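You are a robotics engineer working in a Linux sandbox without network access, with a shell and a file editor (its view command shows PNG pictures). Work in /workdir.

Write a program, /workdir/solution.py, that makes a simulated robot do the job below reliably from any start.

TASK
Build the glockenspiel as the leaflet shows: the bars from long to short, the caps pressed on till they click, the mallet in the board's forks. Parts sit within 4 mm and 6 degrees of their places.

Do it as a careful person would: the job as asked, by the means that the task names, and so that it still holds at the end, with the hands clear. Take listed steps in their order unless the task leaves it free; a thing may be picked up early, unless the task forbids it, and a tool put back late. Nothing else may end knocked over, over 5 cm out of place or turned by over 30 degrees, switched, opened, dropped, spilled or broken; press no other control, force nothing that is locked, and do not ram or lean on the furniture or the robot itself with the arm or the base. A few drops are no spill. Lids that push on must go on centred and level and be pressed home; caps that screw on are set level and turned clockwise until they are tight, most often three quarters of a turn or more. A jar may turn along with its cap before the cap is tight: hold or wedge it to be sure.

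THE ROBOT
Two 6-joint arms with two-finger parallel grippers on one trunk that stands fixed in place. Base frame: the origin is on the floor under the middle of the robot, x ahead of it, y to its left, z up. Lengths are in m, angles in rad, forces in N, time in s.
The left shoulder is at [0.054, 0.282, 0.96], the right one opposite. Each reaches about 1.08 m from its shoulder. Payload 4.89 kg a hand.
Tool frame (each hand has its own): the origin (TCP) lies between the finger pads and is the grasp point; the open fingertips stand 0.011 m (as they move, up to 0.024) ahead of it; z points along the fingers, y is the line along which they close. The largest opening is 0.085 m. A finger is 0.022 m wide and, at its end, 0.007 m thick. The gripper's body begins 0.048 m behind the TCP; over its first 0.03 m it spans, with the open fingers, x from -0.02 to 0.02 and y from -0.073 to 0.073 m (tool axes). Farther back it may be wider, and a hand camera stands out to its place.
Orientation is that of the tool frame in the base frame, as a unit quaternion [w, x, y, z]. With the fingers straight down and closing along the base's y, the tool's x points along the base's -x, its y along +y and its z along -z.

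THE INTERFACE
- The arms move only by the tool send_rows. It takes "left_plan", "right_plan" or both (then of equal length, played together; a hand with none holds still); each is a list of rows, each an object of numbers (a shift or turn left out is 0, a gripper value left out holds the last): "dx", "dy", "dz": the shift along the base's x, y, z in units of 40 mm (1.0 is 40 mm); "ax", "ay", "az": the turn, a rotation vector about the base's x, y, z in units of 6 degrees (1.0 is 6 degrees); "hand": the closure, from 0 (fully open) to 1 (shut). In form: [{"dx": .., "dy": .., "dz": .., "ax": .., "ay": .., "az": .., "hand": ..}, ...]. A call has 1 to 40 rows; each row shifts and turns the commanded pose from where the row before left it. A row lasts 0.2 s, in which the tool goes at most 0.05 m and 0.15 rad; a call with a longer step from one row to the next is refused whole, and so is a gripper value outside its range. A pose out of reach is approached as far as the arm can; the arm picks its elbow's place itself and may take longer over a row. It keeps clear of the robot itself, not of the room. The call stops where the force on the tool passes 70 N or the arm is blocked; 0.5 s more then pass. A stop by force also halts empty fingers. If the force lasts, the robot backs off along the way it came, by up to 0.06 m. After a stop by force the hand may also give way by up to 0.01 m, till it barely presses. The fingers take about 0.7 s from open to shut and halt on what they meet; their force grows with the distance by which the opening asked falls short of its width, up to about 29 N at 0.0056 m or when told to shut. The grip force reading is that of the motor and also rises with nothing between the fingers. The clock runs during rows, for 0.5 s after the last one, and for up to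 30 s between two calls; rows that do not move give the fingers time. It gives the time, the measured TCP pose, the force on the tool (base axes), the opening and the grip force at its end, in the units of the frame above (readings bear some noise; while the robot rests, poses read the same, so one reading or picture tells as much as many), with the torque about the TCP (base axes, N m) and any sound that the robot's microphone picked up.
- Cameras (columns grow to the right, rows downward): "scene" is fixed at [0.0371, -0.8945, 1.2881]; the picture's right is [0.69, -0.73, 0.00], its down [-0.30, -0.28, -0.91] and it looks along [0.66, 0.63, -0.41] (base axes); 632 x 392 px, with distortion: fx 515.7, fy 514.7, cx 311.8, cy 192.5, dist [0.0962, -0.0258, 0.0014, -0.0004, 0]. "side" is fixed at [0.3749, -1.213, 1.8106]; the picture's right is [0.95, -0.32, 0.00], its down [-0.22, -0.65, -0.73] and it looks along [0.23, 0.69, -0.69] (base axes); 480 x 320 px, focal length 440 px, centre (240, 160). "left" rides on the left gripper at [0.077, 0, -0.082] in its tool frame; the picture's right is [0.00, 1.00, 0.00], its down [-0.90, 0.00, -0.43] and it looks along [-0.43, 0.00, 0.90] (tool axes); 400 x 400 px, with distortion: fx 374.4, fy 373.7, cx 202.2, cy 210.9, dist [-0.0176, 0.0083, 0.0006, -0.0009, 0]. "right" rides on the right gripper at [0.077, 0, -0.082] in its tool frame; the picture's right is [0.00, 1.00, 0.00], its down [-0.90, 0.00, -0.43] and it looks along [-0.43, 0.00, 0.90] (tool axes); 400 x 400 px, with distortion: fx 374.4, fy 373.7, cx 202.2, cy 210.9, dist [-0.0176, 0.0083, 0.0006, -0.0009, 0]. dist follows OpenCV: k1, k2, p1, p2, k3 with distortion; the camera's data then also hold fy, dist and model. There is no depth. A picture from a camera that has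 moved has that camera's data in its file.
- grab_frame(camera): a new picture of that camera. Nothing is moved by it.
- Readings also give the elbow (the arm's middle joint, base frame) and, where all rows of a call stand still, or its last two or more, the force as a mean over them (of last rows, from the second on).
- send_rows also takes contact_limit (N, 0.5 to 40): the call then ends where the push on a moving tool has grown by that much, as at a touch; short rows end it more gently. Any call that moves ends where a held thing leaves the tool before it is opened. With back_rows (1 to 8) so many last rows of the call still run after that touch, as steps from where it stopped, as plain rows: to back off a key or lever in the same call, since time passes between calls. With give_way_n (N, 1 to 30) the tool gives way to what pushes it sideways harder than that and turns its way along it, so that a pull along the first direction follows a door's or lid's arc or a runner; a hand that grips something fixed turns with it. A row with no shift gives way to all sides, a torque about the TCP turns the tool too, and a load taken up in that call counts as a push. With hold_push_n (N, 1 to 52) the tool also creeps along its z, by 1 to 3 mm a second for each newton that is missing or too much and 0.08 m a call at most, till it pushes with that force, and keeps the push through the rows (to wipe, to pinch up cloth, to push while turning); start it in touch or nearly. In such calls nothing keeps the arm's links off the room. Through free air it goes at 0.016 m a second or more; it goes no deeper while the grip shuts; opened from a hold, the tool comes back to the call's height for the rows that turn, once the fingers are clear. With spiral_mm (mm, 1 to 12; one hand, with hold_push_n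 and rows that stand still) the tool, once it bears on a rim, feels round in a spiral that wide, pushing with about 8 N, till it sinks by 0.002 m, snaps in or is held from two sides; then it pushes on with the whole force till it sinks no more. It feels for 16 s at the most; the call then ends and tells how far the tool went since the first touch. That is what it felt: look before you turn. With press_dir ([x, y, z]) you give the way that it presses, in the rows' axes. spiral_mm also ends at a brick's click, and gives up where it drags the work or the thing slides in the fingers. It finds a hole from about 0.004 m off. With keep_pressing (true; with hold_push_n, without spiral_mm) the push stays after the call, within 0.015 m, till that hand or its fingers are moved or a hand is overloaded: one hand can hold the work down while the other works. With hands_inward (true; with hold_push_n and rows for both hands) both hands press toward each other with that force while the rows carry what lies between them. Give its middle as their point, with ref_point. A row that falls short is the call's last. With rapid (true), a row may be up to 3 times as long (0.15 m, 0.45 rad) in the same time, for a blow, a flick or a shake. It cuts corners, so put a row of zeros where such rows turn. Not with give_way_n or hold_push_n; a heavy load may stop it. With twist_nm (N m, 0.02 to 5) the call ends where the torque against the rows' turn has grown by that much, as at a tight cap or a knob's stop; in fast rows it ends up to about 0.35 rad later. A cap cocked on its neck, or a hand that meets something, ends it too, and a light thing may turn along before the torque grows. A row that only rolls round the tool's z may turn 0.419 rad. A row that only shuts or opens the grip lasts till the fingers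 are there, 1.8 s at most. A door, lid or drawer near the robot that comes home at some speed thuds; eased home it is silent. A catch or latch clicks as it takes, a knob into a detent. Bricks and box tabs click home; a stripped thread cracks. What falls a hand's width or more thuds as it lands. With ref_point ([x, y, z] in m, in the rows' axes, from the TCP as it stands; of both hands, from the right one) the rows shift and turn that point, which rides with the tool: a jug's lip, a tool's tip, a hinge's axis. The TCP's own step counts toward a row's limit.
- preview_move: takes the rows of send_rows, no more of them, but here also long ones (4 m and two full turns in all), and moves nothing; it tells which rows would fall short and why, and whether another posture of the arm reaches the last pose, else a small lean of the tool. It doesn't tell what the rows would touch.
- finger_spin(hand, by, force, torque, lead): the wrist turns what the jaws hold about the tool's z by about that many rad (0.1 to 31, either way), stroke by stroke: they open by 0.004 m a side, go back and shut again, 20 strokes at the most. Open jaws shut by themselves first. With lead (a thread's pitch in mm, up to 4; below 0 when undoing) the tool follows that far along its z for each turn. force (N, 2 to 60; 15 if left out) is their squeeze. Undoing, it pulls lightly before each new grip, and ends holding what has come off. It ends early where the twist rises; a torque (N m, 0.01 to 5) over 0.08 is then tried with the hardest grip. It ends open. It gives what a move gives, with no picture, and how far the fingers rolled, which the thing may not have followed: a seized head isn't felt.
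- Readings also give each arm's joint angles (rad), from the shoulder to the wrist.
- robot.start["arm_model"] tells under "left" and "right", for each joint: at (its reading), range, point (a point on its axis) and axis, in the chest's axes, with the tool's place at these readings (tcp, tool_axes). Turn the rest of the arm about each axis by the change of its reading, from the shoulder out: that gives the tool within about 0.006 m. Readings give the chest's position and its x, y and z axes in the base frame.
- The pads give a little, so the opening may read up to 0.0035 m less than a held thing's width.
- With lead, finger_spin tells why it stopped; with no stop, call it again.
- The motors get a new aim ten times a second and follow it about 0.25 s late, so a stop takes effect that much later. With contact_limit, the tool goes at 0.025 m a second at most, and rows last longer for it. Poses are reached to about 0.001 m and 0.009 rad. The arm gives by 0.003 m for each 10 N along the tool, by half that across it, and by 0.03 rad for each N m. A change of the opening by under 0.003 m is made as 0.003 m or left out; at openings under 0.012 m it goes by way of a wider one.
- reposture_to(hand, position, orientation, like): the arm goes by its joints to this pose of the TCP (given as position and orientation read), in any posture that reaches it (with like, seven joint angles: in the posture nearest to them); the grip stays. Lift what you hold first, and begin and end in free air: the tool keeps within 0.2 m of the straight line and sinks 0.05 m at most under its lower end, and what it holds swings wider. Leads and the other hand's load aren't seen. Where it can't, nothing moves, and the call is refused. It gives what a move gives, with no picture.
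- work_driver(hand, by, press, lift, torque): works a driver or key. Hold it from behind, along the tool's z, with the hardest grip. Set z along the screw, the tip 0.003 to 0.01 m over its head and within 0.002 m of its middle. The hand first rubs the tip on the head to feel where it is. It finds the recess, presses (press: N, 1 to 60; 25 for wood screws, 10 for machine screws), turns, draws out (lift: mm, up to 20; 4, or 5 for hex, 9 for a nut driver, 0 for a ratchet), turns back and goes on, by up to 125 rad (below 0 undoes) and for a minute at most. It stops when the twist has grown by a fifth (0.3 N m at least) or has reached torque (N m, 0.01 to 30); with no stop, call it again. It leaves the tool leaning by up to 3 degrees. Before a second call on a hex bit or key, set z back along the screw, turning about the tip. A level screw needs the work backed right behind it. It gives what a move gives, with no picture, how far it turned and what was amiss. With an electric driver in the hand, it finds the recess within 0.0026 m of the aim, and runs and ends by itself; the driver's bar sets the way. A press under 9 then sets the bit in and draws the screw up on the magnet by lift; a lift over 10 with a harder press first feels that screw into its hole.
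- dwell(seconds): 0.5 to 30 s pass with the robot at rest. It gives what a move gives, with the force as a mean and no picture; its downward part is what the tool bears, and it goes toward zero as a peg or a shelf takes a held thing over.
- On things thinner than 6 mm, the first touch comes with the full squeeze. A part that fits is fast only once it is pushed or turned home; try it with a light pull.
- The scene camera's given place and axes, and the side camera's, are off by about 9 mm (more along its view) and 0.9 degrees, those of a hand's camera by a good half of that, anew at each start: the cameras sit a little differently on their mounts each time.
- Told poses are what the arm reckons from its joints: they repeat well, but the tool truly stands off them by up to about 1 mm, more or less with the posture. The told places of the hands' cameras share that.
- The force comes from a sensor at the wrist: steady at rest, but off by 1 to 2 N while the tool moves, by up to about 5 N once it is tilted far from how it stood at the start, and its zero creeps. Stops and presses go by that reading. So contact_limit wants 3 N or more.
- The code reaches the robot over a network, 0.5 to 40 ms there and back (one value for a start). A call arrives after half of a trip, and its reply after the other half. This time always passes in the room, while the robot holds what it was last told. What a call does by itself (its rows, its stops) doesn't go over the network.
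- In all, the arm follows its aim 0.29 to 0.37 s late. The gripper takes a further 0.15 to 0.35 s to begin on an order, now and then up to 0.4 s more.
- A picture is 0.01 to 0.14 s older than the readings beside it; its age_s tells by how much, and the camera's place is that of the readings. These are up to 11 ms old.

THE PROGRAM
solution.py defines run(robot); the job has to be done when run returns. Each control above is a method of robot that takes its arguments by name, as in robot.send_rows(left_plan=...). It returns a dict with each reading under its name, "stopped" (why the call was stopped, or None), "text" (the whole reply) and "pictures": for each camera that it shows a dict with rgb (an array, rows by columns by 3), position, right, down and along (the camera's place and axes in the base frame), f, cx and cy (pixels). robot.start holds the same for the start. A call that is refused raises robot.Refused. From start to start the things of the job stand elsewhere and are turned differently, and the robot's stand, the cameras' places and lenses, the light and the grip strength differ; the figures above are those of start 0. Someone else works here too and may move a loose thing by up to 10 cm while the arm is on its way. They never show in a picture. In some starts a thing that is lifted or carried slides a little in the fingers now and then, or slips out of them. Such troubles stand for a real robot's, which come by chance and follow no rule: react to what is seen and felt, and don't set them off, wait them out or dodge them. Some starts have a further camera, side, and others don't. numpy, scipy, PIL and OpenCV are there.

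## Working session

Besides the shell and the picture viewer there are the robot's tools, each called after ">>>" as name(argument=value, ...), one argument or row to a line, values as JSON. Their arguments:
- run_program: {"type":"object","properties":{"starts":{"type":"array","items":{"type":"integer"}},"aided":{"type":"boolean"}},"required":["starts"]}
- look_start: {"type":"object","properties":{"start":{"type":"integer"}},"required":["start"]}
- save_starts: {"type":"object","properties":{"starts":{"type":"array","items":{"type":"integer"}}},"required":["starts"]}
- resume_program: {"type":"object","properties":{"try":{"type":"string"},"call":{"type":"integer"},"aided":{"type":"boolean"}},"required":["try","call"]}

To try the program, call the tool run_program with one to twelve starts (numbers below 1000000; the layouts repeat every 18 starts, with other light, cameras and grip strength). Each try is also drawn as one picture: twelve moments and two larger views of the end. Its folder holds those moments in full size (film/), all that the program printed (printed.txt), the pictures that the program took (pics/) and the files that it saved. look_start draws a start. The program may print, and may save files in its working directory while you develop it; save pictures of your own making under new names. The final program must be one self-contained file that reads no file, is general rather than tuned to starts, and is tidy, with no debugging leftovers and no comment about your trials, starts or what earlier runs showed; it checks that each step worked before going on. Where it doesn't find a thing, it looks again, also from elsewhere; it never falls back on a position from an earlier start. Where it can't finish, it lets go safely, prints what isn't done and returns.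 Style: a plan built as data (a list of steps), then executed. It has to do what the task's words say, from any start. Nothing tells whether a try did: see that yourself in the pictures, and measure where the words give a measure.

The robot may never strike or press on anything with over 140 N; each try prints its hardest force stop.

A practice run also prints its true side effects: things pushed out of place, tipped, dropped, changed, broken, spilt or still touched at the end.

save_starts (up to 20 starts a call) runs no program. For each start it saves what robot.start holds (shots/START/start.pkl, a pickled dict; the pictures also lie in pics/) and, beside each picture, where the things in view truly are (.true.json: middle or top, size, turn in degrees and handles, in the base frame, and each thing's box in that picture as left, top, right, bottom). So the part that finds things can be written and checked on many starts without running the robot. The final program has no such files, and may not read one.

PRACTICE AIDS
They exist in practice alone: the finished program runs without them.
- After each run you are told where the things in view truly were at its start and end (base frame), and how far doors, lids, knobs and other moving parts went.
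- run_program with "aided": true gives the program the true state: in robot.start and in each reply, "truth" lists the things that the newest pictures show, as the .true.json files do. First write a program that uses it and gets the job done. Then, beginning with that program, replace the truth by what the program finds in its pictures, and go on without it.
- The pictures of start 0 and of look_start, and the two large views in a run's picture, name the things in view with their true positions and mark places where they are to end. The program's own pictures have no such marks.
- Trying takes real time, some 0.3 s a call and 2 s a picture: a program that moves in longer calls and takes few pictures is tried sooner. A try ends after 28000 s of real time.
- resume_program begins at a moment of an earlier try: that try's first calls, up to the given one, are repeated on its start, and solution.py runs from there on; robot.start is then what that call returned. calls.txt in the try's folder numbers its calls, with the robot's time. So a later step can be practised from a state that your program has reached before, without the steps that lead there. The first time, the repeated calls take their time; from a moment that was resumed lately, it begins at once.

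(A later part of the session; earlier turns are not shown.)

>>> run_program(
  starts=[1,2,3,4],
)

```text
start 1: the program ran to its end; ended at 879 s after 611 calls; force stops 0; side effects: none; picture: runs/016_start1/film.png
truly, at the start (base frame, m): glockenspiel board middle [0.801, 0.017, 0.735], turned -85.0 degrees; red felted rail middle [0.739, -0.225, 0.739], turned -3.0 degrees; green felted rail middle [0.845, -0.268, 0.736], turned 2.0 degrees; red bar middle [0.674, 0.379, 0.734], turned -101.0 degrees; orange bar middle [0.844, 0.321, 0.734], turned -118.0 degrees; yellow bar middle [0.654, 0.271, 0.734], turned -101.0 degrees; green bar middle [0.895, 0.418, 0.734], turned -118.0 degrees; teal bar middle [0.819, 0.272, 0.734], turned -118.0 degrees; blue bar middle [0.685, 0.433, 0.734], turned -101.0 degrees; purple bar middle [0.87, 0.369, 0.734], turned -118.0 degrees; pink bar middle [0.664, 0.325, 0.734], turned -101.0 degrees; mallet middle [0.623, 0.0, 0.741], turned -86.0 degrees; pin cap middle [0.79, -0.182, 0.726], turned 96.0 degrees; pin cap middle [0.777, -0.342, 0.726], turned -106.0 degrees; pin cap middle [0.96, -0.37, 0.726], turned 145.0 degrees; pin cap middle [0.821, -0.364, 0.726], turned 6.0 degrees
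truly, at the end (base frame, m): glockenspiel board middle [0.802, 0.017, 0.735], turned -85.0 degrees; red felted rail middle [0.858, 0.022, 0.748], turned 91.0 degrees; green felted rail middle [0.782, 0.016, 0.745], turned 98.0 degrees; red bar middle [0.812, 0.131, 0.753], turned -86.0 degrees; orange bar middle [0.814, 0.099, 0.753], turned -86.0 degrees; yellow bar middle [0.817, 0.067, 0.753], turned -86.0 degrees; green bar middle [0.819, 0.035, 0.753], turned -86.0 degrees; teal bar middle [0.822, 0.004, 0.753], turned -86.0 degrees; blue bar middle [0.824, -0.029, 0.753], turned -86.0 degrees; purple bar middle [0.827, -0.06, 0.753], turned -86.0 degrees; pink bar middle [0.829, -0.093, 0.753], turned -86.0 degrees; mallet middle [0.708, 0.011, 0.746], turned -86.0 degrees; pin cap middle [0.855, 0.134, 0.763], turned 129.0 degrees; pin cap middle [0.858, 0.038, 0.763], turned -56.0 degrees; pin cap middle [0.86, -0.058, 0.763], turned -166.0 degrees; pin cap middle [0.858, 0.006, 0.763], turned 71.0 degrees
Trying to fit the mallet: the mallet doesn't sit right.
Trying to check the instrument: not seen in place: red rail, green rail.
Trying to check the instrument: not seen in place: red rail, green rail.
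Trying to check the instrument: not seen in place: red rail, green rail.
Trying to check the instrument: not seen in place: red rail, green rail.
Not done: check the instrument

start 2: the program ran to its end; ended at 925 s after 635 calls; force stops 0; side effects: none; picture: runs/016_start2/film.png
truly, at the start (base frame, m): glockenspiel board middle [0.83, -0.084, 0.735], turned -89.0 degrees; red felted rail middle [0.614, -0.215, 0.739], turned -90.0 degrees; green felted rail middle [0.898, -0.358, 0.736], turned -173.0 degrees; red bar middle [0.712, 0.246, 0.734], turned -85.0 degrees; orange bar middle [0.913, 0.195, 0.734], turned -98.0 degrees; yellow bar middle [0.721, 0.136, 0.734], turned -85.0 degrees; green bar middle [0.928, 0.304, 0.734], turned -98.0 degrees; teal bar middle [0.905, 0.14, 0.734], turned -98.0 degrees; blue bar middle [0.708, 0.301, 0.734], turned -85.0 degrees; purple bar middle [0.92, 0.249, 0.734], turned -98.0 degrees; pink bar middle [0.716, 0.191, 0.734], turned -85.0 degrees; mallet middle [0.666, -0.065, 0.741], turned -89.0 degrees; pin cap middle [0.889, -0.482, 0.726], turned 106.0 degrees; pin cap middle [0.768, -0.456, 0.726], turned -71.0 degrees; pin cap middle [0.726, -0.472, 0.726], turned 75.0 degrees; pin cap middle [0.82, -0.27, 0.726], turned 24.0 degrees
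truly, at the end (base frame, m): glockenspiel board middle [0.832, -0.083, 0.735], turned -89.0 degrees; red felted rail middle [0.888, -0.081, 0.748], turned -92.0 degrees; green felted rail middle [0.811, -0.083, 0.745], turned -85.0 degrees; red bar middle [0.847, 0.031, 0.753], turned -89.0 degrees; orange bar middle [0.848, -0.003, 0.753], turned -88.0 degrees; yellow bar middle [0.849, -0.034, 0.753], turned -89.0 degrees; green bar middle [0.849, -0.066, 0.753], turned -88.0 degrees; teal bar middle [0.85, -0.097, 0.753], turned -89.0 degrees; blue bar middle [0.851, -0.129, 0.753], turned -89.0 degrees; purple bar middle [0.852, -0.161, 0.753], turned -89.0 degrees; pink bar middle [0.852, -0.194, 0.753], turned -89.0 degrees; mallet middle [0.737, -0.084, 0.746], turned -88.0 degrees; pin cap middle [0.886, -0.129, 0.763], turned 168.0 degrees; pin cap middle [0.887, -0.097, 0.763], turned -9.0 degrees; pin cap middle [0.885, -0.161, 0.763], turned 136.0 degrees; pin cap middle [0.889, -0.033, 0.763], turned 56.0 degrees
Trying to fit the mallet: the mallet doesn't lie in the hand as it should.
Trying to fit the mallet: the mallet doesn't lie in the hand as it should.
Trying to check the instrument: not seen in place: red rail, green rail.
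Trying to check the instrument: not seen in place: red rail, green rail.
Trying to check the instrument: not seen in place: red rail, green rail.
Trying to check the instrument: not seen in place: red rail, green rail.
Not done: check the instrument

start 3: the program ran to its end; ended at 386 s after 186 calls; force stops 0; side effects: none; picture: runs/016_start3/film.png
truly, at the start (base frame, m): glockenspiel board middle [0.876, 0.009, 0.735], turned -96.0 degrees; red felted rail middle [0.829, -0.195, 0.739], turned -2.0 degrees; green felted rail middle [0.829, -0.28, 0.736], turned -3.0 degrees; red bar middle [0.722, 0.372, 0.734], turned -91.0 degrees; orange bar middle [0.936, 0.301, 0.734], turned -82.0 degrees; yellow bar middle [0.721, 0.262, 0.734], turned -91.0 degrees; green bar middle [0.92, 0.409, 0.734], turned -82.0 degrees; teal bar middle [0.944, 0.246, 0.734], turned -82.0 degrees; blue bar middle [0.723, 0.427, 0.734], turned -91.0 degrees; purple bar middle [0.928, 0.355, 0.734], turned -82.0 degrees; pink bar middle [0.722, 0.317, 0.734], turned -91.0 degrees; mallet middle [0.641, -0.063, 0.741], turned -92.0 degrees; pin cap middle [0.826, -0.364, 0.726], turned -106.0 degrees; pin cap middle [0.68, -0.343, 0.726], turned -58.0 degrees; pin cap middle [0.632, -0.232, 0.726], turned 86.0 degrees; pin cap middle [0.717, -0.36, 0.726], turned 79.0 degrees
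truly, at the end (base frame, m): glockenspiel board middle [0.876, 0.009, 0.735], turned -96.0 degrees; red felted rail middle [0.831, -0.192, 0.739], turned -3.0 degrees; green felted rail middle [0.829, -0.28, 0.736], turned -3.0 degrees; red bar middle [0.722, 0.372, 0.734], turned -91.0 degrees; orange bar middle [0.936, 0.301, 0.734], turned -82.0 degrees; yellow bar middle [0.721, 0.262, 0.734], turned -91.0 degrees; green bar middle [0.92, 0.409, 0.734], turned -82.0 degrees; teal bar middle [0.944, 0.246, 0.734], turned -82.0 degrees; blue bar middle [0.723, 0.427, 0.734], turned -91.0 degrees; purple bar middle [0.928, 0.355, 0.734], turned -82.0 degrees; pink bar middle [0.722, 0.317, 0.734], turned -91.0 degrees; mallet middle [0.641, -0.063, 0.741], turned -92.0 degrees; pin cap middle [0.826, -0.364, 0.726], turned -106.0 degrees; pin cap middle [0.68, -0.343, 0.726], turned -58.0 degrees; pin cap middle [0.632, -0.232, 0.726], turned 86.0 degrees; pin cap middle [0.717, -0.36, 0.726], turned 79.0 degrees
Trying to fit the red rail: the red rail doesn't lie in the hand as it should.
Trying to fit the red rail: the red rail doesn't lie in the hand as it should.
Trying to fit the red rail: the red rail doesn't lie in the hand as it should.
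Trying to fit the red rail: the red rail doesn't lie in the hand as it should.
Not done: fit the red rail; fit the green rail; fit the red bar; fit the orange bar; fit the yellow bar; fit the green bar; fit the teal bar; fit the blue bar; fit the purple bar; fit the pink bar; fit the cap 1; press cap 1 home; fit the cap 2; press cap 2 home; fit the cap 3; press cap 3 home; fit the cap 4; press cap 4 home; fit the cap 5; press cap 5 home; fit the cap 6; press cap 6 home; fit the cap 7; press cap 7 home; fit the cap 8; press cap 8 home; fit the mallet; check the instrument

start 4: the program ran to its end; ended at 809 s after 554 calls; force stops 0; side effects: none; picture: runs/016_start4/film.png
truly, at the start (base frame, m): glockenspiel board middle [0.856, -0.088, 0.735], turned 90.0 degrees; red felted rail middle [0.821, -0.284, 0.739], turned 2.0 degrees; green felted rail middle [0.965, -0.393, 0.736], turned -1.0 degrees; red bar middle [0.732, 0.267, 0.734], turned -90.0 degrees; orange bar middle [0.924, 0.18, 0.734], turned -109.0 degrees; yellow bar middle [0.731, 0.157, 0.734], turned -90.0 degrees; green bar middle [0.96, 0.284, 0.734], turned -109.0 degrees; teal bar middle [0.906, 0.128, 0.734], turned -109.0 degrees; blue bar middle [0.732, 0.322, 0.734], turned -90.0 degrees; purple bar middle [0.942, 0.232, 0.734], turned -109.0 degrees; pink bar middle [0.731, 0.212, 0.734], turned -90.0 degrees; mallet middle [0.679, -0.019, 0.741], turned -74.0 degrees; pin cap middle [0.668, -0.334, 0.726], turned -75.0 degrees; pin cap middle [0.789, -0.383, 0.726], turned -106.0 degrees; pin cap middle [0.832, -0.428, 0.726], turned 32.0 degrees; pin cap middle [0.694, -0.187, 0.726], turned -60.0 degrees
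truly, at the end (base frame, m): glockenspiel board middle [0.857, -0.087, 0.735], turned 90.0 degrees; red felted rail middle [0.802, -0.088, 0.748], turned 87.0 degrees; green felted rail middle [0.877, -0.088, 0.745], turned 94.0 degrees; red bar middle [0.84, -0.201, 0.753], turned -90.0 degrees; orange bar middle [0.839, -0.168, 0.753], turned -90.0 degrees; yellow bar middle [0.839, -0.135, 0.753], turned -90.0 degrees; green bar middle [0.839, -0.105, 0.753], turned -90.0 degrees; teal bar middle [0.839, -0.072, 0.753], turned -90.0 degrees; blue bar middle [0.839, -0.041, 0.753], turned -90.0 degrees; purple bar middle [0.838, -0.008, 0.753], turned -90.0 degrees; pink bar middle [0.838, 0.024, 0.753], turned -90.0 degrees; mallet middle [0.952, -0.089, 0.746], turned 91.0 degrees; pin cap middle [0.798, -0.168, 0.763], turned -29.0 degrees; pin cap middle [0.8, -0.136, 0.763], turned -61.0 degrees; pin cap middle [0.803, -0.072, 0.763], turned 122.0 degrees; pin cap middle [0.797, -0.2, 0.763], turned -45.0 degrees
Trying to check the instrument: not seen in place: green rail.
Trying to check the instrument: not seen in place: green rail.
Trying to check the instrument: not seen in place: green rail.
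Trying to check the instrument: not seen in place: green rail.
Not done: check the instrument
```

```bash
cd /workdir && wc -l src/*.py && ls runs | tail -20
```

```text
  248 src/a_kit.py
  144 src/b_parts.py
  298 src/c_vision.py
  116 src/d_finding.py
  107 src/e_arms.py
  102 src/f_grasps.py
  291 src/g_bench.py
  243 src/h_build.py
 1549 total
002_start1
003_start0
004_start0
006_start0
007_start0
008_start0
009_start18
009_start35
010_start18
011_start18
012_start18
013_start18
014_start18
015_start18
016_start1
016_start2
016_start3
016_start4
```

```bash
cd /workdir && cat src/a_kit.py src/b_parts.py
```

```text
"""Build the glockenspiel: rails on the board, bars on the rails, caps on the pins, mallet in the forks.

Parts are found in the hand cameras' pictures by colour and then measured by fitting their known
outlines to the edges seen. Poses are 4 x 4 matrices in the base frame; lengths are in metres.
"""
from copy import copy
from dataclasses import dataclass, field
from functools import cached_property
from itertools import product

import cv2
import numpy as np
from scipy.spatial.transform import Rotation

MM = 0.001
DEG = np.pi / 180
UP = np.array([0.0, 0.0, 1.0])


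# ---------------------------------------------------------------- poses

def pose(place=(0, 0, 0), turn=(0, 0, 0)):
    """The pose with this position and rotation vector."""
    matrix = np.eye(4)
    matrix[:3, :3] = Rotation.from_rotvec(turn).as_matrix()
    matrix[:3, 3] = place
    return matrix


def level(place, yaw=0.0):
    return pose(place, (0, 0, yaw))


def inverse(matrix):
    return np.linalg.inv(matrix)


def apply(matrix, points):
    return np.asarray(points, float) @ matrix[:3, :3].T + matrix[:3, 3]


def shifted(matrix, shift):
    return pose(shift) @ matrix


def raised(matrix, height):
    return shifted(matrix, height * UP)


def turned(matrix, yaw):
    """The pose, turned about its own z."""
    return matrix @ level((0, 0, 0), yaw)


def turn_of(matrix):
    return Rotation.from_matrix(matrix[:3, :3]).as_rotvec()


def yaw_of(matrix):
    return np.arctan2(matrix[1, 0], matrix[0, 0])


def tilt_of(matrix):
    return np.arccos(np.clip(matrix[2, 2], -1, 1))


def heading(yaw):
    return np.array([np.cos(yaw), np.sin(yaw), 0.0])


def unit(vectors):
    return vectors / np.maximum(np.linalg.norm(vectors, axis=-1, keepdims=True), 1e-12)


def apart(a, b):
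    """Distance between two places, seen from above."""
    return np.linalg.norm((np.asarray(a) - b)[..., :2], axis=-1)


# ---------------------------------------------------------------- boxes
# A box is its three ranges in its own frame. The room that a thing takes is a list of (pose, box) pairs.

def corners(box):
    return np.array(list(product(*box)))


def carried(frame, room):
    return [(frame @ place, box) for place, box in room]


def solids(room):
    """Middles, axes (as rows) and half sizes of the boxes."""
    frames, boxes = map(np.array, zip(*room))
    axes = frames[:, :3, :3].transpose(0, 2, 1)
    return frames[:, :3, 3] + np.einsum("bi,bik->bk", boxes.mean(2), axes), axes, np.ptp(boxes, axis=2) / 2


def gaps(first, second):
    """For each pair of boxes, how far apart they are at least; below zero where they overlap."""
    (middle_a, axes_a, half_a), (middle_b, axes_b, half_b) = solids(first), solids(second)
    axes_a, axes_b = np.broadcast_arrays(axes_a[:, None], axes_b[None])
    crossed = np.cross(axes_a[:, :, :, None], axes_b[:, :, None]).reshape(len(first), len(second), 9, 3)
    axes = unit(np.concatenate([axes_a, axes_b, crossed + 1e-9], axis=2))
    spans = (np.abs(axes @ axes_a.swapaxes(2, 3)) @ half_a[:, None, :, None]
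             + np.abs(axes @ axes_b.swapaxes(2, 3)) @ half_b[None, :, :, None])
    return np.max(np.abs(axes @ (middle_b[None] - middle_a[:, None])[..., None]) - spans, axis=(2, 3))


def hidden(points, eye, room):
    """Which of the points the boxes hide from the eye."""
    if not room:
        return np.zeros(len(points), bool)
    middles, axes, halves = solids(room)
    start = np.einsum("bik,bk->bi", axes, eye - middles)[:, None]
    ray = (points - eye) @ axes.swapaxes(1, 2) + 1e-12
    near, far = (-start - np.sign(ray) * halves[:, None]) / ray, (-start + np.sign(ray) * halves[:, None]) / ray
    return np.any(np.maximum(near.max(2), 0) < np.minimum(far.min(2), 0.995), axis=0)


# ---------------------------------------------------------------- outlines
# An outline gives, for an eye in the part's frame: points on the part's visible edges, the edges'
# directions, the outward directions, and the cue by which such an edge is told in a picture.

EDGE_STEP = 2 * MM


def line(a, b, outward, cue):
    a, b = np.array(a, float), np.array(b, float)
    count = max(2, round(np.linalg.norm(b - a) / EDGE_STEP))
    points = a + (np.arange(count)[:, None] + 0.5) / count * (b - a)
    return points, np.tile(unit(b - a), (count, 1)), np.tile(outward, (count, 1)), cue


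def arc(centre, radius, cue, middle=0.0, span=2 * np.pi, axes=((1, 0, 0), (0, 1, 0))):
    count = max(4, round(span * 2.5), round(span * radius / EDGE_STEP))
    angle = middle + ((np.arange(count) + 0.5) / count - 0.5) * span
    outward = np.c_[np.cos(angle), np.sin(angle)] @ axes
    return centre + radius * outward, np.c_[-np.sin(angle), np.cos(angle)] @ axes, outward, cue


@dataclass
class Slab:
    """The silhouette of a flat box with bevelled edges.

    A side that shows as a strip narrower than `blur` (rad) is left out, as its two edges can't be told apart.
    """
    length: float
    width: float
    bottom: float
    top: float
    cue: str
    bevel: float = 0.0
    blur: float = 0.0

    def edges(self, eye):
        half = np.array([self.length, self.width, 0]) / 2
        inset = np.array([1, 0, 0, 1]) * self.bevel
        height = np.array([self.top, self.top - self.bevel, self.bottom + self.bevel, self.bottom])
        for axis, sign in product((0, 1), (-1, 1)):
            outward, along = sign * np.eye(3)[axis], np.eye(3)[1 - axis] * (half - MM - self.bevel)
            angle = np.arctan2(half[axis] - inset - sign * eye[axis], eye[2] - height)
            outmost = angle.argmax()
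            if not 0.002 < angle[outmost] - angle[0] < self.blur:
                middle = outward * (half - inset[outmost]) + UP * height[outmost]
                yield line(middle - along, middle + along, outward, self.cue)


@dataclass
class Disc:
    """A level circle: the mouth of a hole or the top of a peg."""
    centre: tuple
    radius: float
    cue: str = "dark"

    def edges(self, eye):
        yield arc(np.array(self.centre), self.radius, self.cue)


@dataclass
class Rod:
    """The two flanks of a round rod."""
    a: tuple
    b: tuple
    radius: float
    cue: str

    def edges(self, eye):
        a, b = np.array(self.a), np.array(self.b)
        side = unit(np.cross(b - a, eye - a))
        for outward in (side, -side):
            yield line(a + self.radius * outward, b + self.radius * outward, outward, self.cue)


@dataclass
class Pin:
    """The tapered top of a shiny pin. Its tip counts only where it is seen against the rail's felt."""
    tip: np.ndarray
    felt_top: float
    felt_colour: str

    def edges(self, eye):
        slope = (self.tip - eye) / max(eye[2] - self.tip[2], MM)
        on_felt = abs(slope[1]) * (self.tip[2] - self.felt_top) < 5 * MM
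        cue, shoulder = "not " + self.felt_colour if on_felt else "any", self.tip - 3 * MM * UP
        yield from Rod(shoulder - 4 * MM * UP, shoulder, 2 * MM, cue).edges(eye)
        if on_felt and np.hypot(*slope[:2]) > 0.3:
            yield arc(self.tip, MM, cue, np.arctan2(slope[1], slope[0]), 90 * DEG)


@dataclass
class Drum:
    """An upright cylinder with chamfered ends: flanks, near foot and far rim."""
    radius: float
    height: float
    chamfer: float

    def edges(self, eye):
        near = np.arctan2(eye[1], eye[0])
        low, high = UP * self.chamfer, UP * (self.height - self.chamfer)
        yield from Rod(low, high, self.radius, "dark").edges(eye)
        yield arc(low, self.radius, "dark", near, np.pi)
        yield arc(high, self.radius, "any", near + np.pi, np.pi)


@dataclass
class Ball:
    centre: tuple
    radius: float
    cue: str

    def edges(self, eye):
        sight = unit(eye - self.centre)
        first = unit(np.cross(sight, (0.6, 0.8, 0)))
        yield arc(np.array(self.centre), self.radius, self.cue, axes=(first, np.cross(sight, first)))


@dataclass
class Piece:
    """An outline, less the edges that the given boxes hide."""
    outline: list
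    hiders: list

    def edges(self, eye):
        own = [edge for shape in self.outline for edge in shape.edges(eye)]
        for cue in dict.fromkeys(edge[3] for edge in own):
            columns = [np.vstack(column) for column in zip(*(edge[:3] for edge in own if edge[3] == cue))]
            clear = ~hidden(columns[0], eye, self.hiders)
            yield *(column[clear] for column in columns), cue


# ---------------------------------------------------------------- the kit
# The board's frame has x from the long bars to the short ones and y from the forks to the back.
# Every other part has x along its length. Origins lie in the undersides; the mallet's is on its axis.

BAR_COLOURS = ("red", "orange", "yellow", "green", "teal", "blue", "purple", "pink")
BOARD_TOP, FELT_TOP, BAR_TOP, CAP_TOP = 9.5, 21.5, 5.0, 13.0
BAR_PITCH, BAR_MIDDLE = 32.0, 17.8
RAIL_SPREAD, RAIL_SLANT = 37.5, 3.32 * DEG
PEG_X, FORK_X, FORK_Y = 136.0, 55.0, -95.0
PIN_TOPS = {"red": 38.0, "green": 32.0}
PIN_XS = [(index - 3.5) * BAR_PITCH / np.cos(RAIL_SLANT) for index in range(8)]
HALF_TURNS = (0.0, np.pi)


def mm(*values):
    return np.array(values, float) * MM


@dataclass
class Patch:
    """The coloured face by which a part is told from above."""
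    colour: str
    length: float
    width: float
    height: float


@dataclass
class Hold:
    """How a part is taken: its width between the pads, the heights that they cover, and the choices left."""
    width: float
    low: float
    high: float
    offsets: tuple = (0.0,)
    turns: tuple = HALF_TURNS


@dataclass(eq=False)
class Part:
    """A part of the kit.

    `seat` is its place on the board, `rests` are heights over the table at which it may lie, and
    `rack` is the boxes of what it lies on at the first of them.
    """
    kind: str
    name: str
    outline: list
    boxes: list
    patch: Patch = None
    hold: Hold = None
    seat: np.ndarray = None
    rests: tuple = (0.0,)
    rack: tuple = ()
    pose: np.ndarray = None
    rack_pose: np.ndarray = None
    fitted: bool = False
    clicked: bool = False

    def room(self, frame=None):
        return [(self.pose if frame is None else frame, box) for box in self.boxes]


def make_board():
    forks = [mm((x - 5, x + 5), (FORK_Y - 9, FORK_Y + 9), (0, 31)) for x in (-FORK_X, FORK_X)]
    return Part("board", "board", [Slab(*mm(310, 225, 0, BOARD_TOP), "warm", bevel=2.3 * MM)],
                [mm((-155, 155), (-112.5, 112.5), (0, BOARD_TOP))] + forks, Patch("wood", *mm(310, 225, BOARD_TOP)))


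def make_rail(colour, side):
    """The rail with this felt, at the back (side 1) or the front (side -1)."""
    top = PIN_TOPS[colour]
    outline = [Slab(*mm(254.4, 15.25, FELT_TOP, FELT_TOP), colour)]
    outline += [Disc(mm(x, 0, 20), 4.75 * MM) for x in (-136.2, 136.2)]
    outline += [Pin(mm(x, 0, top), FELT_TOP * MM, colour) for x in PIN_XS]
    boxes = [mm((-147, 147), (-8, 8), (0, FELT_TOP))] + [mm((x - 2, x + 2), (-2, 2), (0, top)) for x in PIN_XS]
    return Part("rail", f"{colour} rail", outline, boxes, Patch(colour, *mm(254, 16, FELT_TOP)),
                Hold(*mm(16, 7, 20), offsets=mm(0, -30, -60)),
                level(mm(0, BAR_MIDDLE + side * RAIL_SPREAD, BOARD_TOP), -side * RAIL_SLANT), mm(0, BOARD_TOP))


def pin_place(index):
    """Where bar number `index` lies along the board, and how far its holes are from its middle (mm)."""
    x = (index - 3.5) * BAR_PITCH
    return x, RAIL_SPREAD - x * np.tan(RAIL_SLANT)


def make_bar(index):
    colour, length = BAR_COLOURS[index], 159.4 - 6.72 * index
    x, hole = pin_place(index)
    outline = [Slab(*mm(length, 25, 0, BAR_TOP), colour, blur=0.016)]
    outline += [Disc(mm(end * hole, 0, BAR_TOP), 3 * MM) for end in (-1, 1)]
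    return Part("bar", f"{colour} bar", outline, [mm((-length / 2, length / 2), (-12.5, 12.5), (0, BAR_TOP))],
                Patch(colour, *mm(length, 25, BAR_TOP)), Hold(*mm(25, -1.5, BAR_TOP)),
                level(mm(x, BAR_MIDDLE, BOARD_TOP + FELT_TOP), np.pi / 2), mm(12, 0, BOARD_TOP + FELT_TOP),
                [mm((x - 5, x + 5), (-45, 45), (-12, 0)) for x in (-20, 20)])


def make_cap(index):
    x, hole = pin_place(index)
    return Part("cap", f"cap {index + 1}", [Drum(*mm(6.5, CAP_TOP, 1.1))], [mm((-6.5, 6.5), (-6.5, 6.5), (0, CAP_TOP))],
                Patch("black", *mm(13, 13, CAP_TOP / 2)), Hold(*mm(13, 3, CAP_TOP), turns=np.arange(24) * 15 * DEG),
                level(mm(x, BAR_MIDDLE + hole, BOARD_TOP + FELT_TOP + BAR_TOP)))


def make_mallet():
    outline = [Ball(mm(91, 0, 0), 11 * MM, "red"), Rod(mm(-100, 0, 0), mm(78, 0, 0), 3.5 * MM, "any")]
    boxes = [mm((-102, 80), (-3.5, 3.5), (-3.5, 3.5)), mm((80, 102), (-11, 11), (-11, 11))]
    rack = [mm((-70, 70), (-18, 18), (-22, -17))] + [mm((x - 8, x + 8), (-9, 9), (-22, 8)) for x in (-FORK_X, FORK_X)]
    return Part("mallet", "mallet", outline, boxes, Patch("red", *mm(22, 22, 0)), Hold(*mm(7, -6, 6), mm(32, 20), (0.0,)),
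                level(mm(0, FORK_Y, 25.7)), mm(21.5, 8), rack)


# ---------------------------------------------------------------- the hand

FULL_OPENING = 85 * MM
PAD_HALF, PAD_LENGTH = 11 * MM, 38 * MM
BODY_BOXES = [mm((-20, 20), (-73, 73), (-78, -48)), mm((-55, 60), (-45, 45), (-170, -68)),
              mm((60, 108), (-18, 18), (-115, -68)), mm((-60, 120), (-70, 70), (-300, -185))]


def tip_reach(opening):
    """How far the fingertips stand ahead of the TCP."""
    return np.interp(opening / MM, (17, 25, 34, 42, 59, 85), (24.0, 23.7, 23.0, 22.0, 19.0, 11.0)) * MM


def finger_boxes(opening):
    """Boxes (x, y and z ranges in the tool frame) round the pads, their carriers and the links."""
    gap, tip = opening / 2 / MM, tip_reach(opening) / MM
    one_side = [((-11, 11), (gap, gap + 7.5), (tip - 38, tip)),
                ((-8, 8), (gap + 7, gap + 15), (tip - 38, tip - 9)),
                ((-14, 14), (gap, gap + 20), (tip - 55, tip - 36)),
                ((-14, 14), (gap + 15, gap + 45), (tip - 70, tip - 42))]
    return [mm(x, (sign * y[0], sign * y[1]), z) for x, y, z in one_side for sign in (-1, 1)]


def hand_room(opening):
    return [(np.eye(4), box) for box in finger_boxes(opening) + BODY_BOXES]


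def stance(yaw, lean=0.0, cant=0.0):
    """The tool's turn with the fingers down, leaning ahead along `yaw` and canted sideways; the camera is behind."""
    return level((0, 0, 0), yaw) @ pose(turn=(cant, 0, 0)) @ pose(turn=(0, np.pi - lean, 0))
```

```bash
cd /workdir && cat src/c_vision.py
```

```text
# ---------------------------------------------------------------- pictures

# Hue (degrees), its half range, and the saturations over which a pixel comes to count as that colour.
COLOURS = {
    "red": (-2, 13, 0.25, 0.45), "orange": (22, 9, 0.45, 0.62), "yellow": (54, 13, 0.12, 0.28),
    "green": (130, 28, 0.18, 0.32), "teal": (180, 18, 0.2, 0.38), "blue": (222, 16, 0.28, 0.45),
    "purple": (273, 18, 0.18, 0.32), "pink": (320, 27, 0.07, 0.17), "wood": (36, 19, 0.12, 0.27),
}


def ramp(values, low, high):
    return np.clip((values - low) / (high - low), 0, 1)


def grey_balance(pictures):
    """Channel gains that make the greyish parts of these pictures grey."""
    pixels = np.vstack([picture["rgb"][::3, ::3].reshape(-1, 3) for picture in pictures]).astype(np.float32)
    pixels = pixels[(pixels.min(1) > 50) & (pixels.max(1) < 245)]
    gains = np.ones(3, np.float32)
    for limit in (0.25, 0.15, 0.1):
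        scaled = pixels * gains
        grey = pixels[np.ptp(scaled, axis=1) < limit * scaled.max(1)]
        if len(grey):
            middle = np.median(grey / grey.mean(1, keepdims=True), axis=0)
            gains = 1 / middle
    return gains


@dataclass
class Camera:
    """What is learnt about a camera: its true pose relative to the told one, and its colour cast."""
    offset: np.ndarray = field(default_factory=pose)
    gains: np.ndarray = field(default_factory=lambda: np.ones(3, np.float32))


class View:
    """A picture. `free` masks the pixels that nothing close to the lens hides."""

    def __init__(self, picture, camera):
        self.picture, self.camera = picture, camera
        self.told = told_pose(picture)
        self.focal = np.array([picture["f"], picture.get("fy", picture["f"])])
        self.middle = np.array([picture["cx"], picture["cy"]])
        self.dist = picture.get("dist", np.zeros(5))
        self.free = np.ones(picture["rgb"].shape[:2], np.float32)
        self.cues = {}

    @property
    def pose(self):
        return self.told @ self.camera.offset

    @property
    def eye(self):
        return self.pose[:3, 3]

    def project(self, points):
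        """Pixels of points in the base frame; far outside the picture for those not ahead of the lens."""
        local = apply(inverse(self.pose), points)
        flat = np.clip(local[..., :2] / np.maximum(local[..., 2:], 1e-4), -1.2, 1.2)
        x, y = flat[..., 0], flat[..., 1]
        k1, k2, p1, p2, k3 = self.dist
        r2 = x * x + y * y
        radial = 1 + r2 * (k1 + r2 * (k2 + r2 * k3))
        bent = np.stack([x * radial + 2 * p1 * x * y + p2 * (r2 + 2 * x * x),
                         y * radial + p1 * (r2 + 2 * y * y) + 2 * p2 * x * y], -1)
        return bent * self.focal + self.middle

    def rays(self, pixels):
        """Directions in the base frame along which these pixels look."""
        flat = (pixels - self.middle) / self.focal
        flat /= 1 + self.dist[0] * np.sum(flat ** 2, axis=1, keepdims=True)
        return unit(np.c_[flat, np.ones(len(flat))]) @ self.pose[:3, :3].T

    def behind(self, room):
        """This view, less the pixels that these boxes hide."""
        rows, columns = self.free.shape
        pixels = np.stack(np.meshgrid(np.arange(0.5, columns, 2), np.arange(0.5, rows, 2)), -1)
        mask = hidden(self.eye + self.rays(pixels.reshape(-1, 2)), self.eye, room).reshape(pixels.shape[:2])
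        view = copy(self)
        view.free = self.free * (1 - cv2.resize(cv2.dilate(np.uint8(mask), np.ones((3, 3))), (columns, rows)))
        return view

    @cached_property
    def rgb(self):
        return np.float32(self.picture["rgb"]) / 255 * self.camera.gains

    @cached_property
    def linear(self):
        """The picture in linear light, in which blurred edges keep their places."""
        return self.rgb ** 2.2

    @cached_property
    def hsv(self):
        return cv2.split(cv2.cvtColor(cv2.GaussianBlur(self.rgb, (0, 0), 0.7), cv2.COLOR_RGB2HSV))

    def cue(self, name):
        """An image that is higher inside an edge of this kind than outside it."""
        if name not in self.cues:
            hue, saturation, value = self.hsv
            if name in COLOURS:
                middle, half, low, high = COLOURS[name]
                off = np.abs((hue - middle + 180) % 360 - 180)
                image = ramp(half - off, -4, 4) * ramp(saturation, low, high) * ramp(value, 0.04, 0.1)
            elif name.startswith("not "):
                image = 1 - self.cue(name[4:])
            elif name == "warm":
                red, _, blue = cv2.split(cv2.GaussianBlur(self.rgb, (0, 0), 0.7) + 0.02)
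                image = 2.5 * np.log(red / blue)
            elif name == "black":
                around = cv2.medianBlur(np.uint8(np.clip(value, 0, 1) * 255), 61) / 255
                image = ramp(-value / (around + 0.01), -0.75, -0.55) * ramp(-saturation, -0.45, -0.3)
            else:
                image = -1.5 * np.log(value + 0.04)
            self.cues[name] = image.astype(np.float32)
        return self.cues[name]


def told_pose(picture):
    matrix = pose(picture["position"])
    matrix[:3, :3] = Rotation.from_matrix(np.array([picture[k] for k in ("right", "down", "along")]).T).as_matrix()
    return matrix


def sample(image, pixels):
    """The image's values at a two-dimensional array of pixels; 0 outside it."""
    return cv2.remap(image, pixels.astype(np.float32), None, cv2.INTER_LINEAR)


# ---------------------------------------------------------------- fitting outlines to pictures

def find_edges(view, pixels, normals, cue, reach):
    """How far out along each normal the edge lies (pixels), whether one is there, and whether it could be seen."""
    steps = np.arange(-reach - 2, reach + 2.01, 0.5)
    track = pixels[:, None] + steps[None, :, None] * normals[:, None]
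    sideways = normals[:, None, ::-1] * (1, -1)

    def profile(image):
        return sum(sample(image, track + k * sideways) for k in (-1, 0, 1)) / 3

    colour, inside, clear = profile(view.linear), profile(view.cue(cue)), sample(view.free, track) > 0.99
    change = np.linalg.norm(colour[:, 2:] - colour[:, :-2], axis=2)
    strength = change[:, 3:-3]
    if cue == "any":
        drop = 3.5 * strength / (colour.mean(2)[:, 4:-4] + 0.02)
    else:
        drop = inside[:, 1:-7] - inside[:, 7:-1]
    steps = steps[4:-4]
    usable = clear[:, :-8] & clear[:, 8:]
    score = usable * np.clip(drop, 0, 1) * strength ** 0.3 * np.exp(-0.5 * (steps / reach) ** 2)
    rows, best = np.arange(len(pixels)), score.argmax(1)
    around = np.arange(-2, 3)
    weights = change[rows[:, None], best[:, None] + 3 + around] ** 3 + 1e-9
    offset = steps[best] + 0.5 * weights @ around / weights.sum(1)
    visible = usable[:, len(steps) // 2]
    return offset, visible & (drop[rows, best] > 0.25) & (score[rows, best] > 0), visible


@dataclass
class Sighting:
    """The edges of one outline that were found in one view."""
    points: np.ndarray
    normals: np.ndarray
    pixels: np.ndarray
    weights: np.ndarray
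    visible: int

    def misses(self, view, frame):
        return np.sum((self.pixels - view.project(apply(frame, self.points))) * self.normals, axis=1)

    def hits(self, view, frame):
        """How many of the edges lie on the outline, within about a pixel or half a millimetre."""
        half_mm = 0.5 * MM * view.focal[0] / np.linalg.norm(apply(frame, self.points) - view.eye, axis=1)
        return int(np.sum(np.abs(self.misses(view, frame)) < np.maximum(1.2, half_mm)))

    def slopes(self, view, frame):
        """How the outline moves across its edges with small moves of the part and of the camera."""
        places = apply(frame, self.points)
        at = view.project(places)
        slope = np.stack([np.sum((view.project(places + 1e-5 * axis) - at) * self.normals, axis=1)
                          for axis in np.eye(3)], axis=1) / 1e-5
        by_part, by_camera = slope @ frame[:3, :3], -slope @ view.pose[:3, :3]
        return (np.c_[by_part, np.cross(self.points, by_part)],
                np.c_[by_camera, np.cross(apply(inverse(view.pose), places), by_camera)])


def sight(view, outline, frame, reach):
    """Seek the outline's edges within `reach` pixels; those with no cue of their own only from close by."""
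    eye = apply(inverse(frame), view.eye)
    by_cue = {}
    for shape in outline:
        for *edge, cue in shape.edges(eye):
            if len(edge[0]) and (cue != "any" or reach <= 5):
                by_cue.setdefault(cue, []).append(edge)
    found, visible_count = [(np.zeros((0, 3)), np.zeros((0, 2)), np.zeros((0, 2)), np.zeros(0))], 0
    for cue, edges in by_cue.items():
        points, directions, outwards = (np.vstack(column) for column in zip(*edges))
        pixels = view.project(apply(frame, points))
        along = view.project(apply(frame, points + 1e-4 * directions)) - pixels
        outward = view.project(apply(frame, points + 1e-4 * outwards)) - pixels
        normals = unit(along)[:, ::-1] * (1, -1)
        normals *= np.sign(np.sum(normals * outward, axis=1))[:, None]
        offset, there, visible = find_edges(view, pixels, normals, cue, reach)
        weights = np.minimum(1, np.linalg.norm(along, axis=1) * EDGE_STEP / 1e-4 / 5)
        found.append([column[there] for column in (points, normals, pixels + offset[:, None] * normals, weights)])
        visible_count += visible.sum()
    return Sighting(*(np.concatenate(column) for column in zip(*found)), visible_count)


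def slack(shift, turn):
    """How far a pose may be off along and about its own axes (one standard deviation; mm and degrees)."""
    return np.r_[mm(*shift), np.multiply(turn, DEG)]


def difference(guess, actual):
    between = inverse(guess) @ actual
    return np.r_[between[:3, 3], turn_of(between)]


@dataclass(eq=False)
class Fit:
    """An outline whose pose is to be measured in some views. With a parent, the guess is in the parent's frame."""
    outline: list
    guess: np.ndarray
    slack: np.ndarray
    views: list
    parent: "Fit" = None
    pose: np.ndarray = None
    count: int = 0
    visible: int = 0

    @property
    def expected(self):
        return self.parent.pose @ self.guess if self.parent else self.guess

    @property
    def off(self):
        return difference(self.expected, self.pose)

    @property
    def support(self):
        """The share of the outline's visible points at which an edge was found."""
        return self.count / max(1, self.visible)

    def good(self, support=0.72, count=15):
        return self.support >= support and self.count >= count


def in_frame(frame):
    """The matrix that tells a small shift and turn in the axes of this frame."""
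    back = inverse(frame)
    return np.block([[back[:3, :3], np.cross(back[:3, 3], back[:3, :3].T).T], [np.zeros((3, 3)), back[:3, :3]]])


CAMERA_SLACK = slack((5, 5, 5), (0.6, 0.6, 0.6))


def solve(fits, reaches=(8, 5, 3, 2), camera=None):
    """Fit the poses, and with them the camera's offset if a camera is given, by robust least squares."""
    size = 6 * len(fits) + 6
    columns = dict(zip([*fits, None], np.arange(size).reshape(-1, 6)))

    def add(misses, weights, slopes):
        chosen, slope = np.concatenate([columns[fit] for fit in slopes]), np.hstack(list(slopes.values()))
        normal[np.ix_(chosen, chosen)] += slope.T @ (slope * weights[:, None])
        pull[chosen] += slope.T @ (weights * misses)

    for fit in fits:
        fit.pose = fit.expected if fit.pose is None else fit.pose
    for reach in reaches:
        seen = [(fit, view, sight(view, fit.outline, fit.pose, reach)) for fit in fits for view in fit.views]
        for scale in (reach, reach / 2, reach / 3):
            normal, pull = np.zeros((size, size)), np.zeros(size)
            if camera:
                add(-difference(np.eye(4), camera.offset), CAMERA_SLACK ** -2, {None: np.eye(6)})
            else:
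                add(np.zeros(6), np.full(6, 1e18), {None: np.eye(6)})
            for fit in fits:
                add(-fit.off, fit.slack ** -2, {fit: np.eye(6), **({fit.parent: -in_frame(fit.guess)} if fit.parent else {})})
            for fit, view, sighting in seen:
                if len(sighting.points):
                    misses = sighting.misses(view, fit.pose)
                    add(misses, sighting.weights / (1 + (misses / scale) ** 2) ** 2,
                        dict(zip((fit, None), sighting.slopes(view, fit.pose))))
            steps = np.linalg.solve(normal, pull).reshape(-1, 2, 3)
            for fit, step in zip(fits, steps):
                fit.pose = fit.pose @ pose(*step)
            if camera:
                camera.offset = camera.offset @ pose(*steps[-1])
    for fit, view, sighting in seen:
        fit.count += sighting.hits(view, fit.pose)
        fit.visible += int(sighting.visible)
    return fits


def measure(outline, guess, spread, views, reaches=(8, 5, 3, 2)):
    return solve([Fit(outline, guess, spread, views)], reaches)[0]
```

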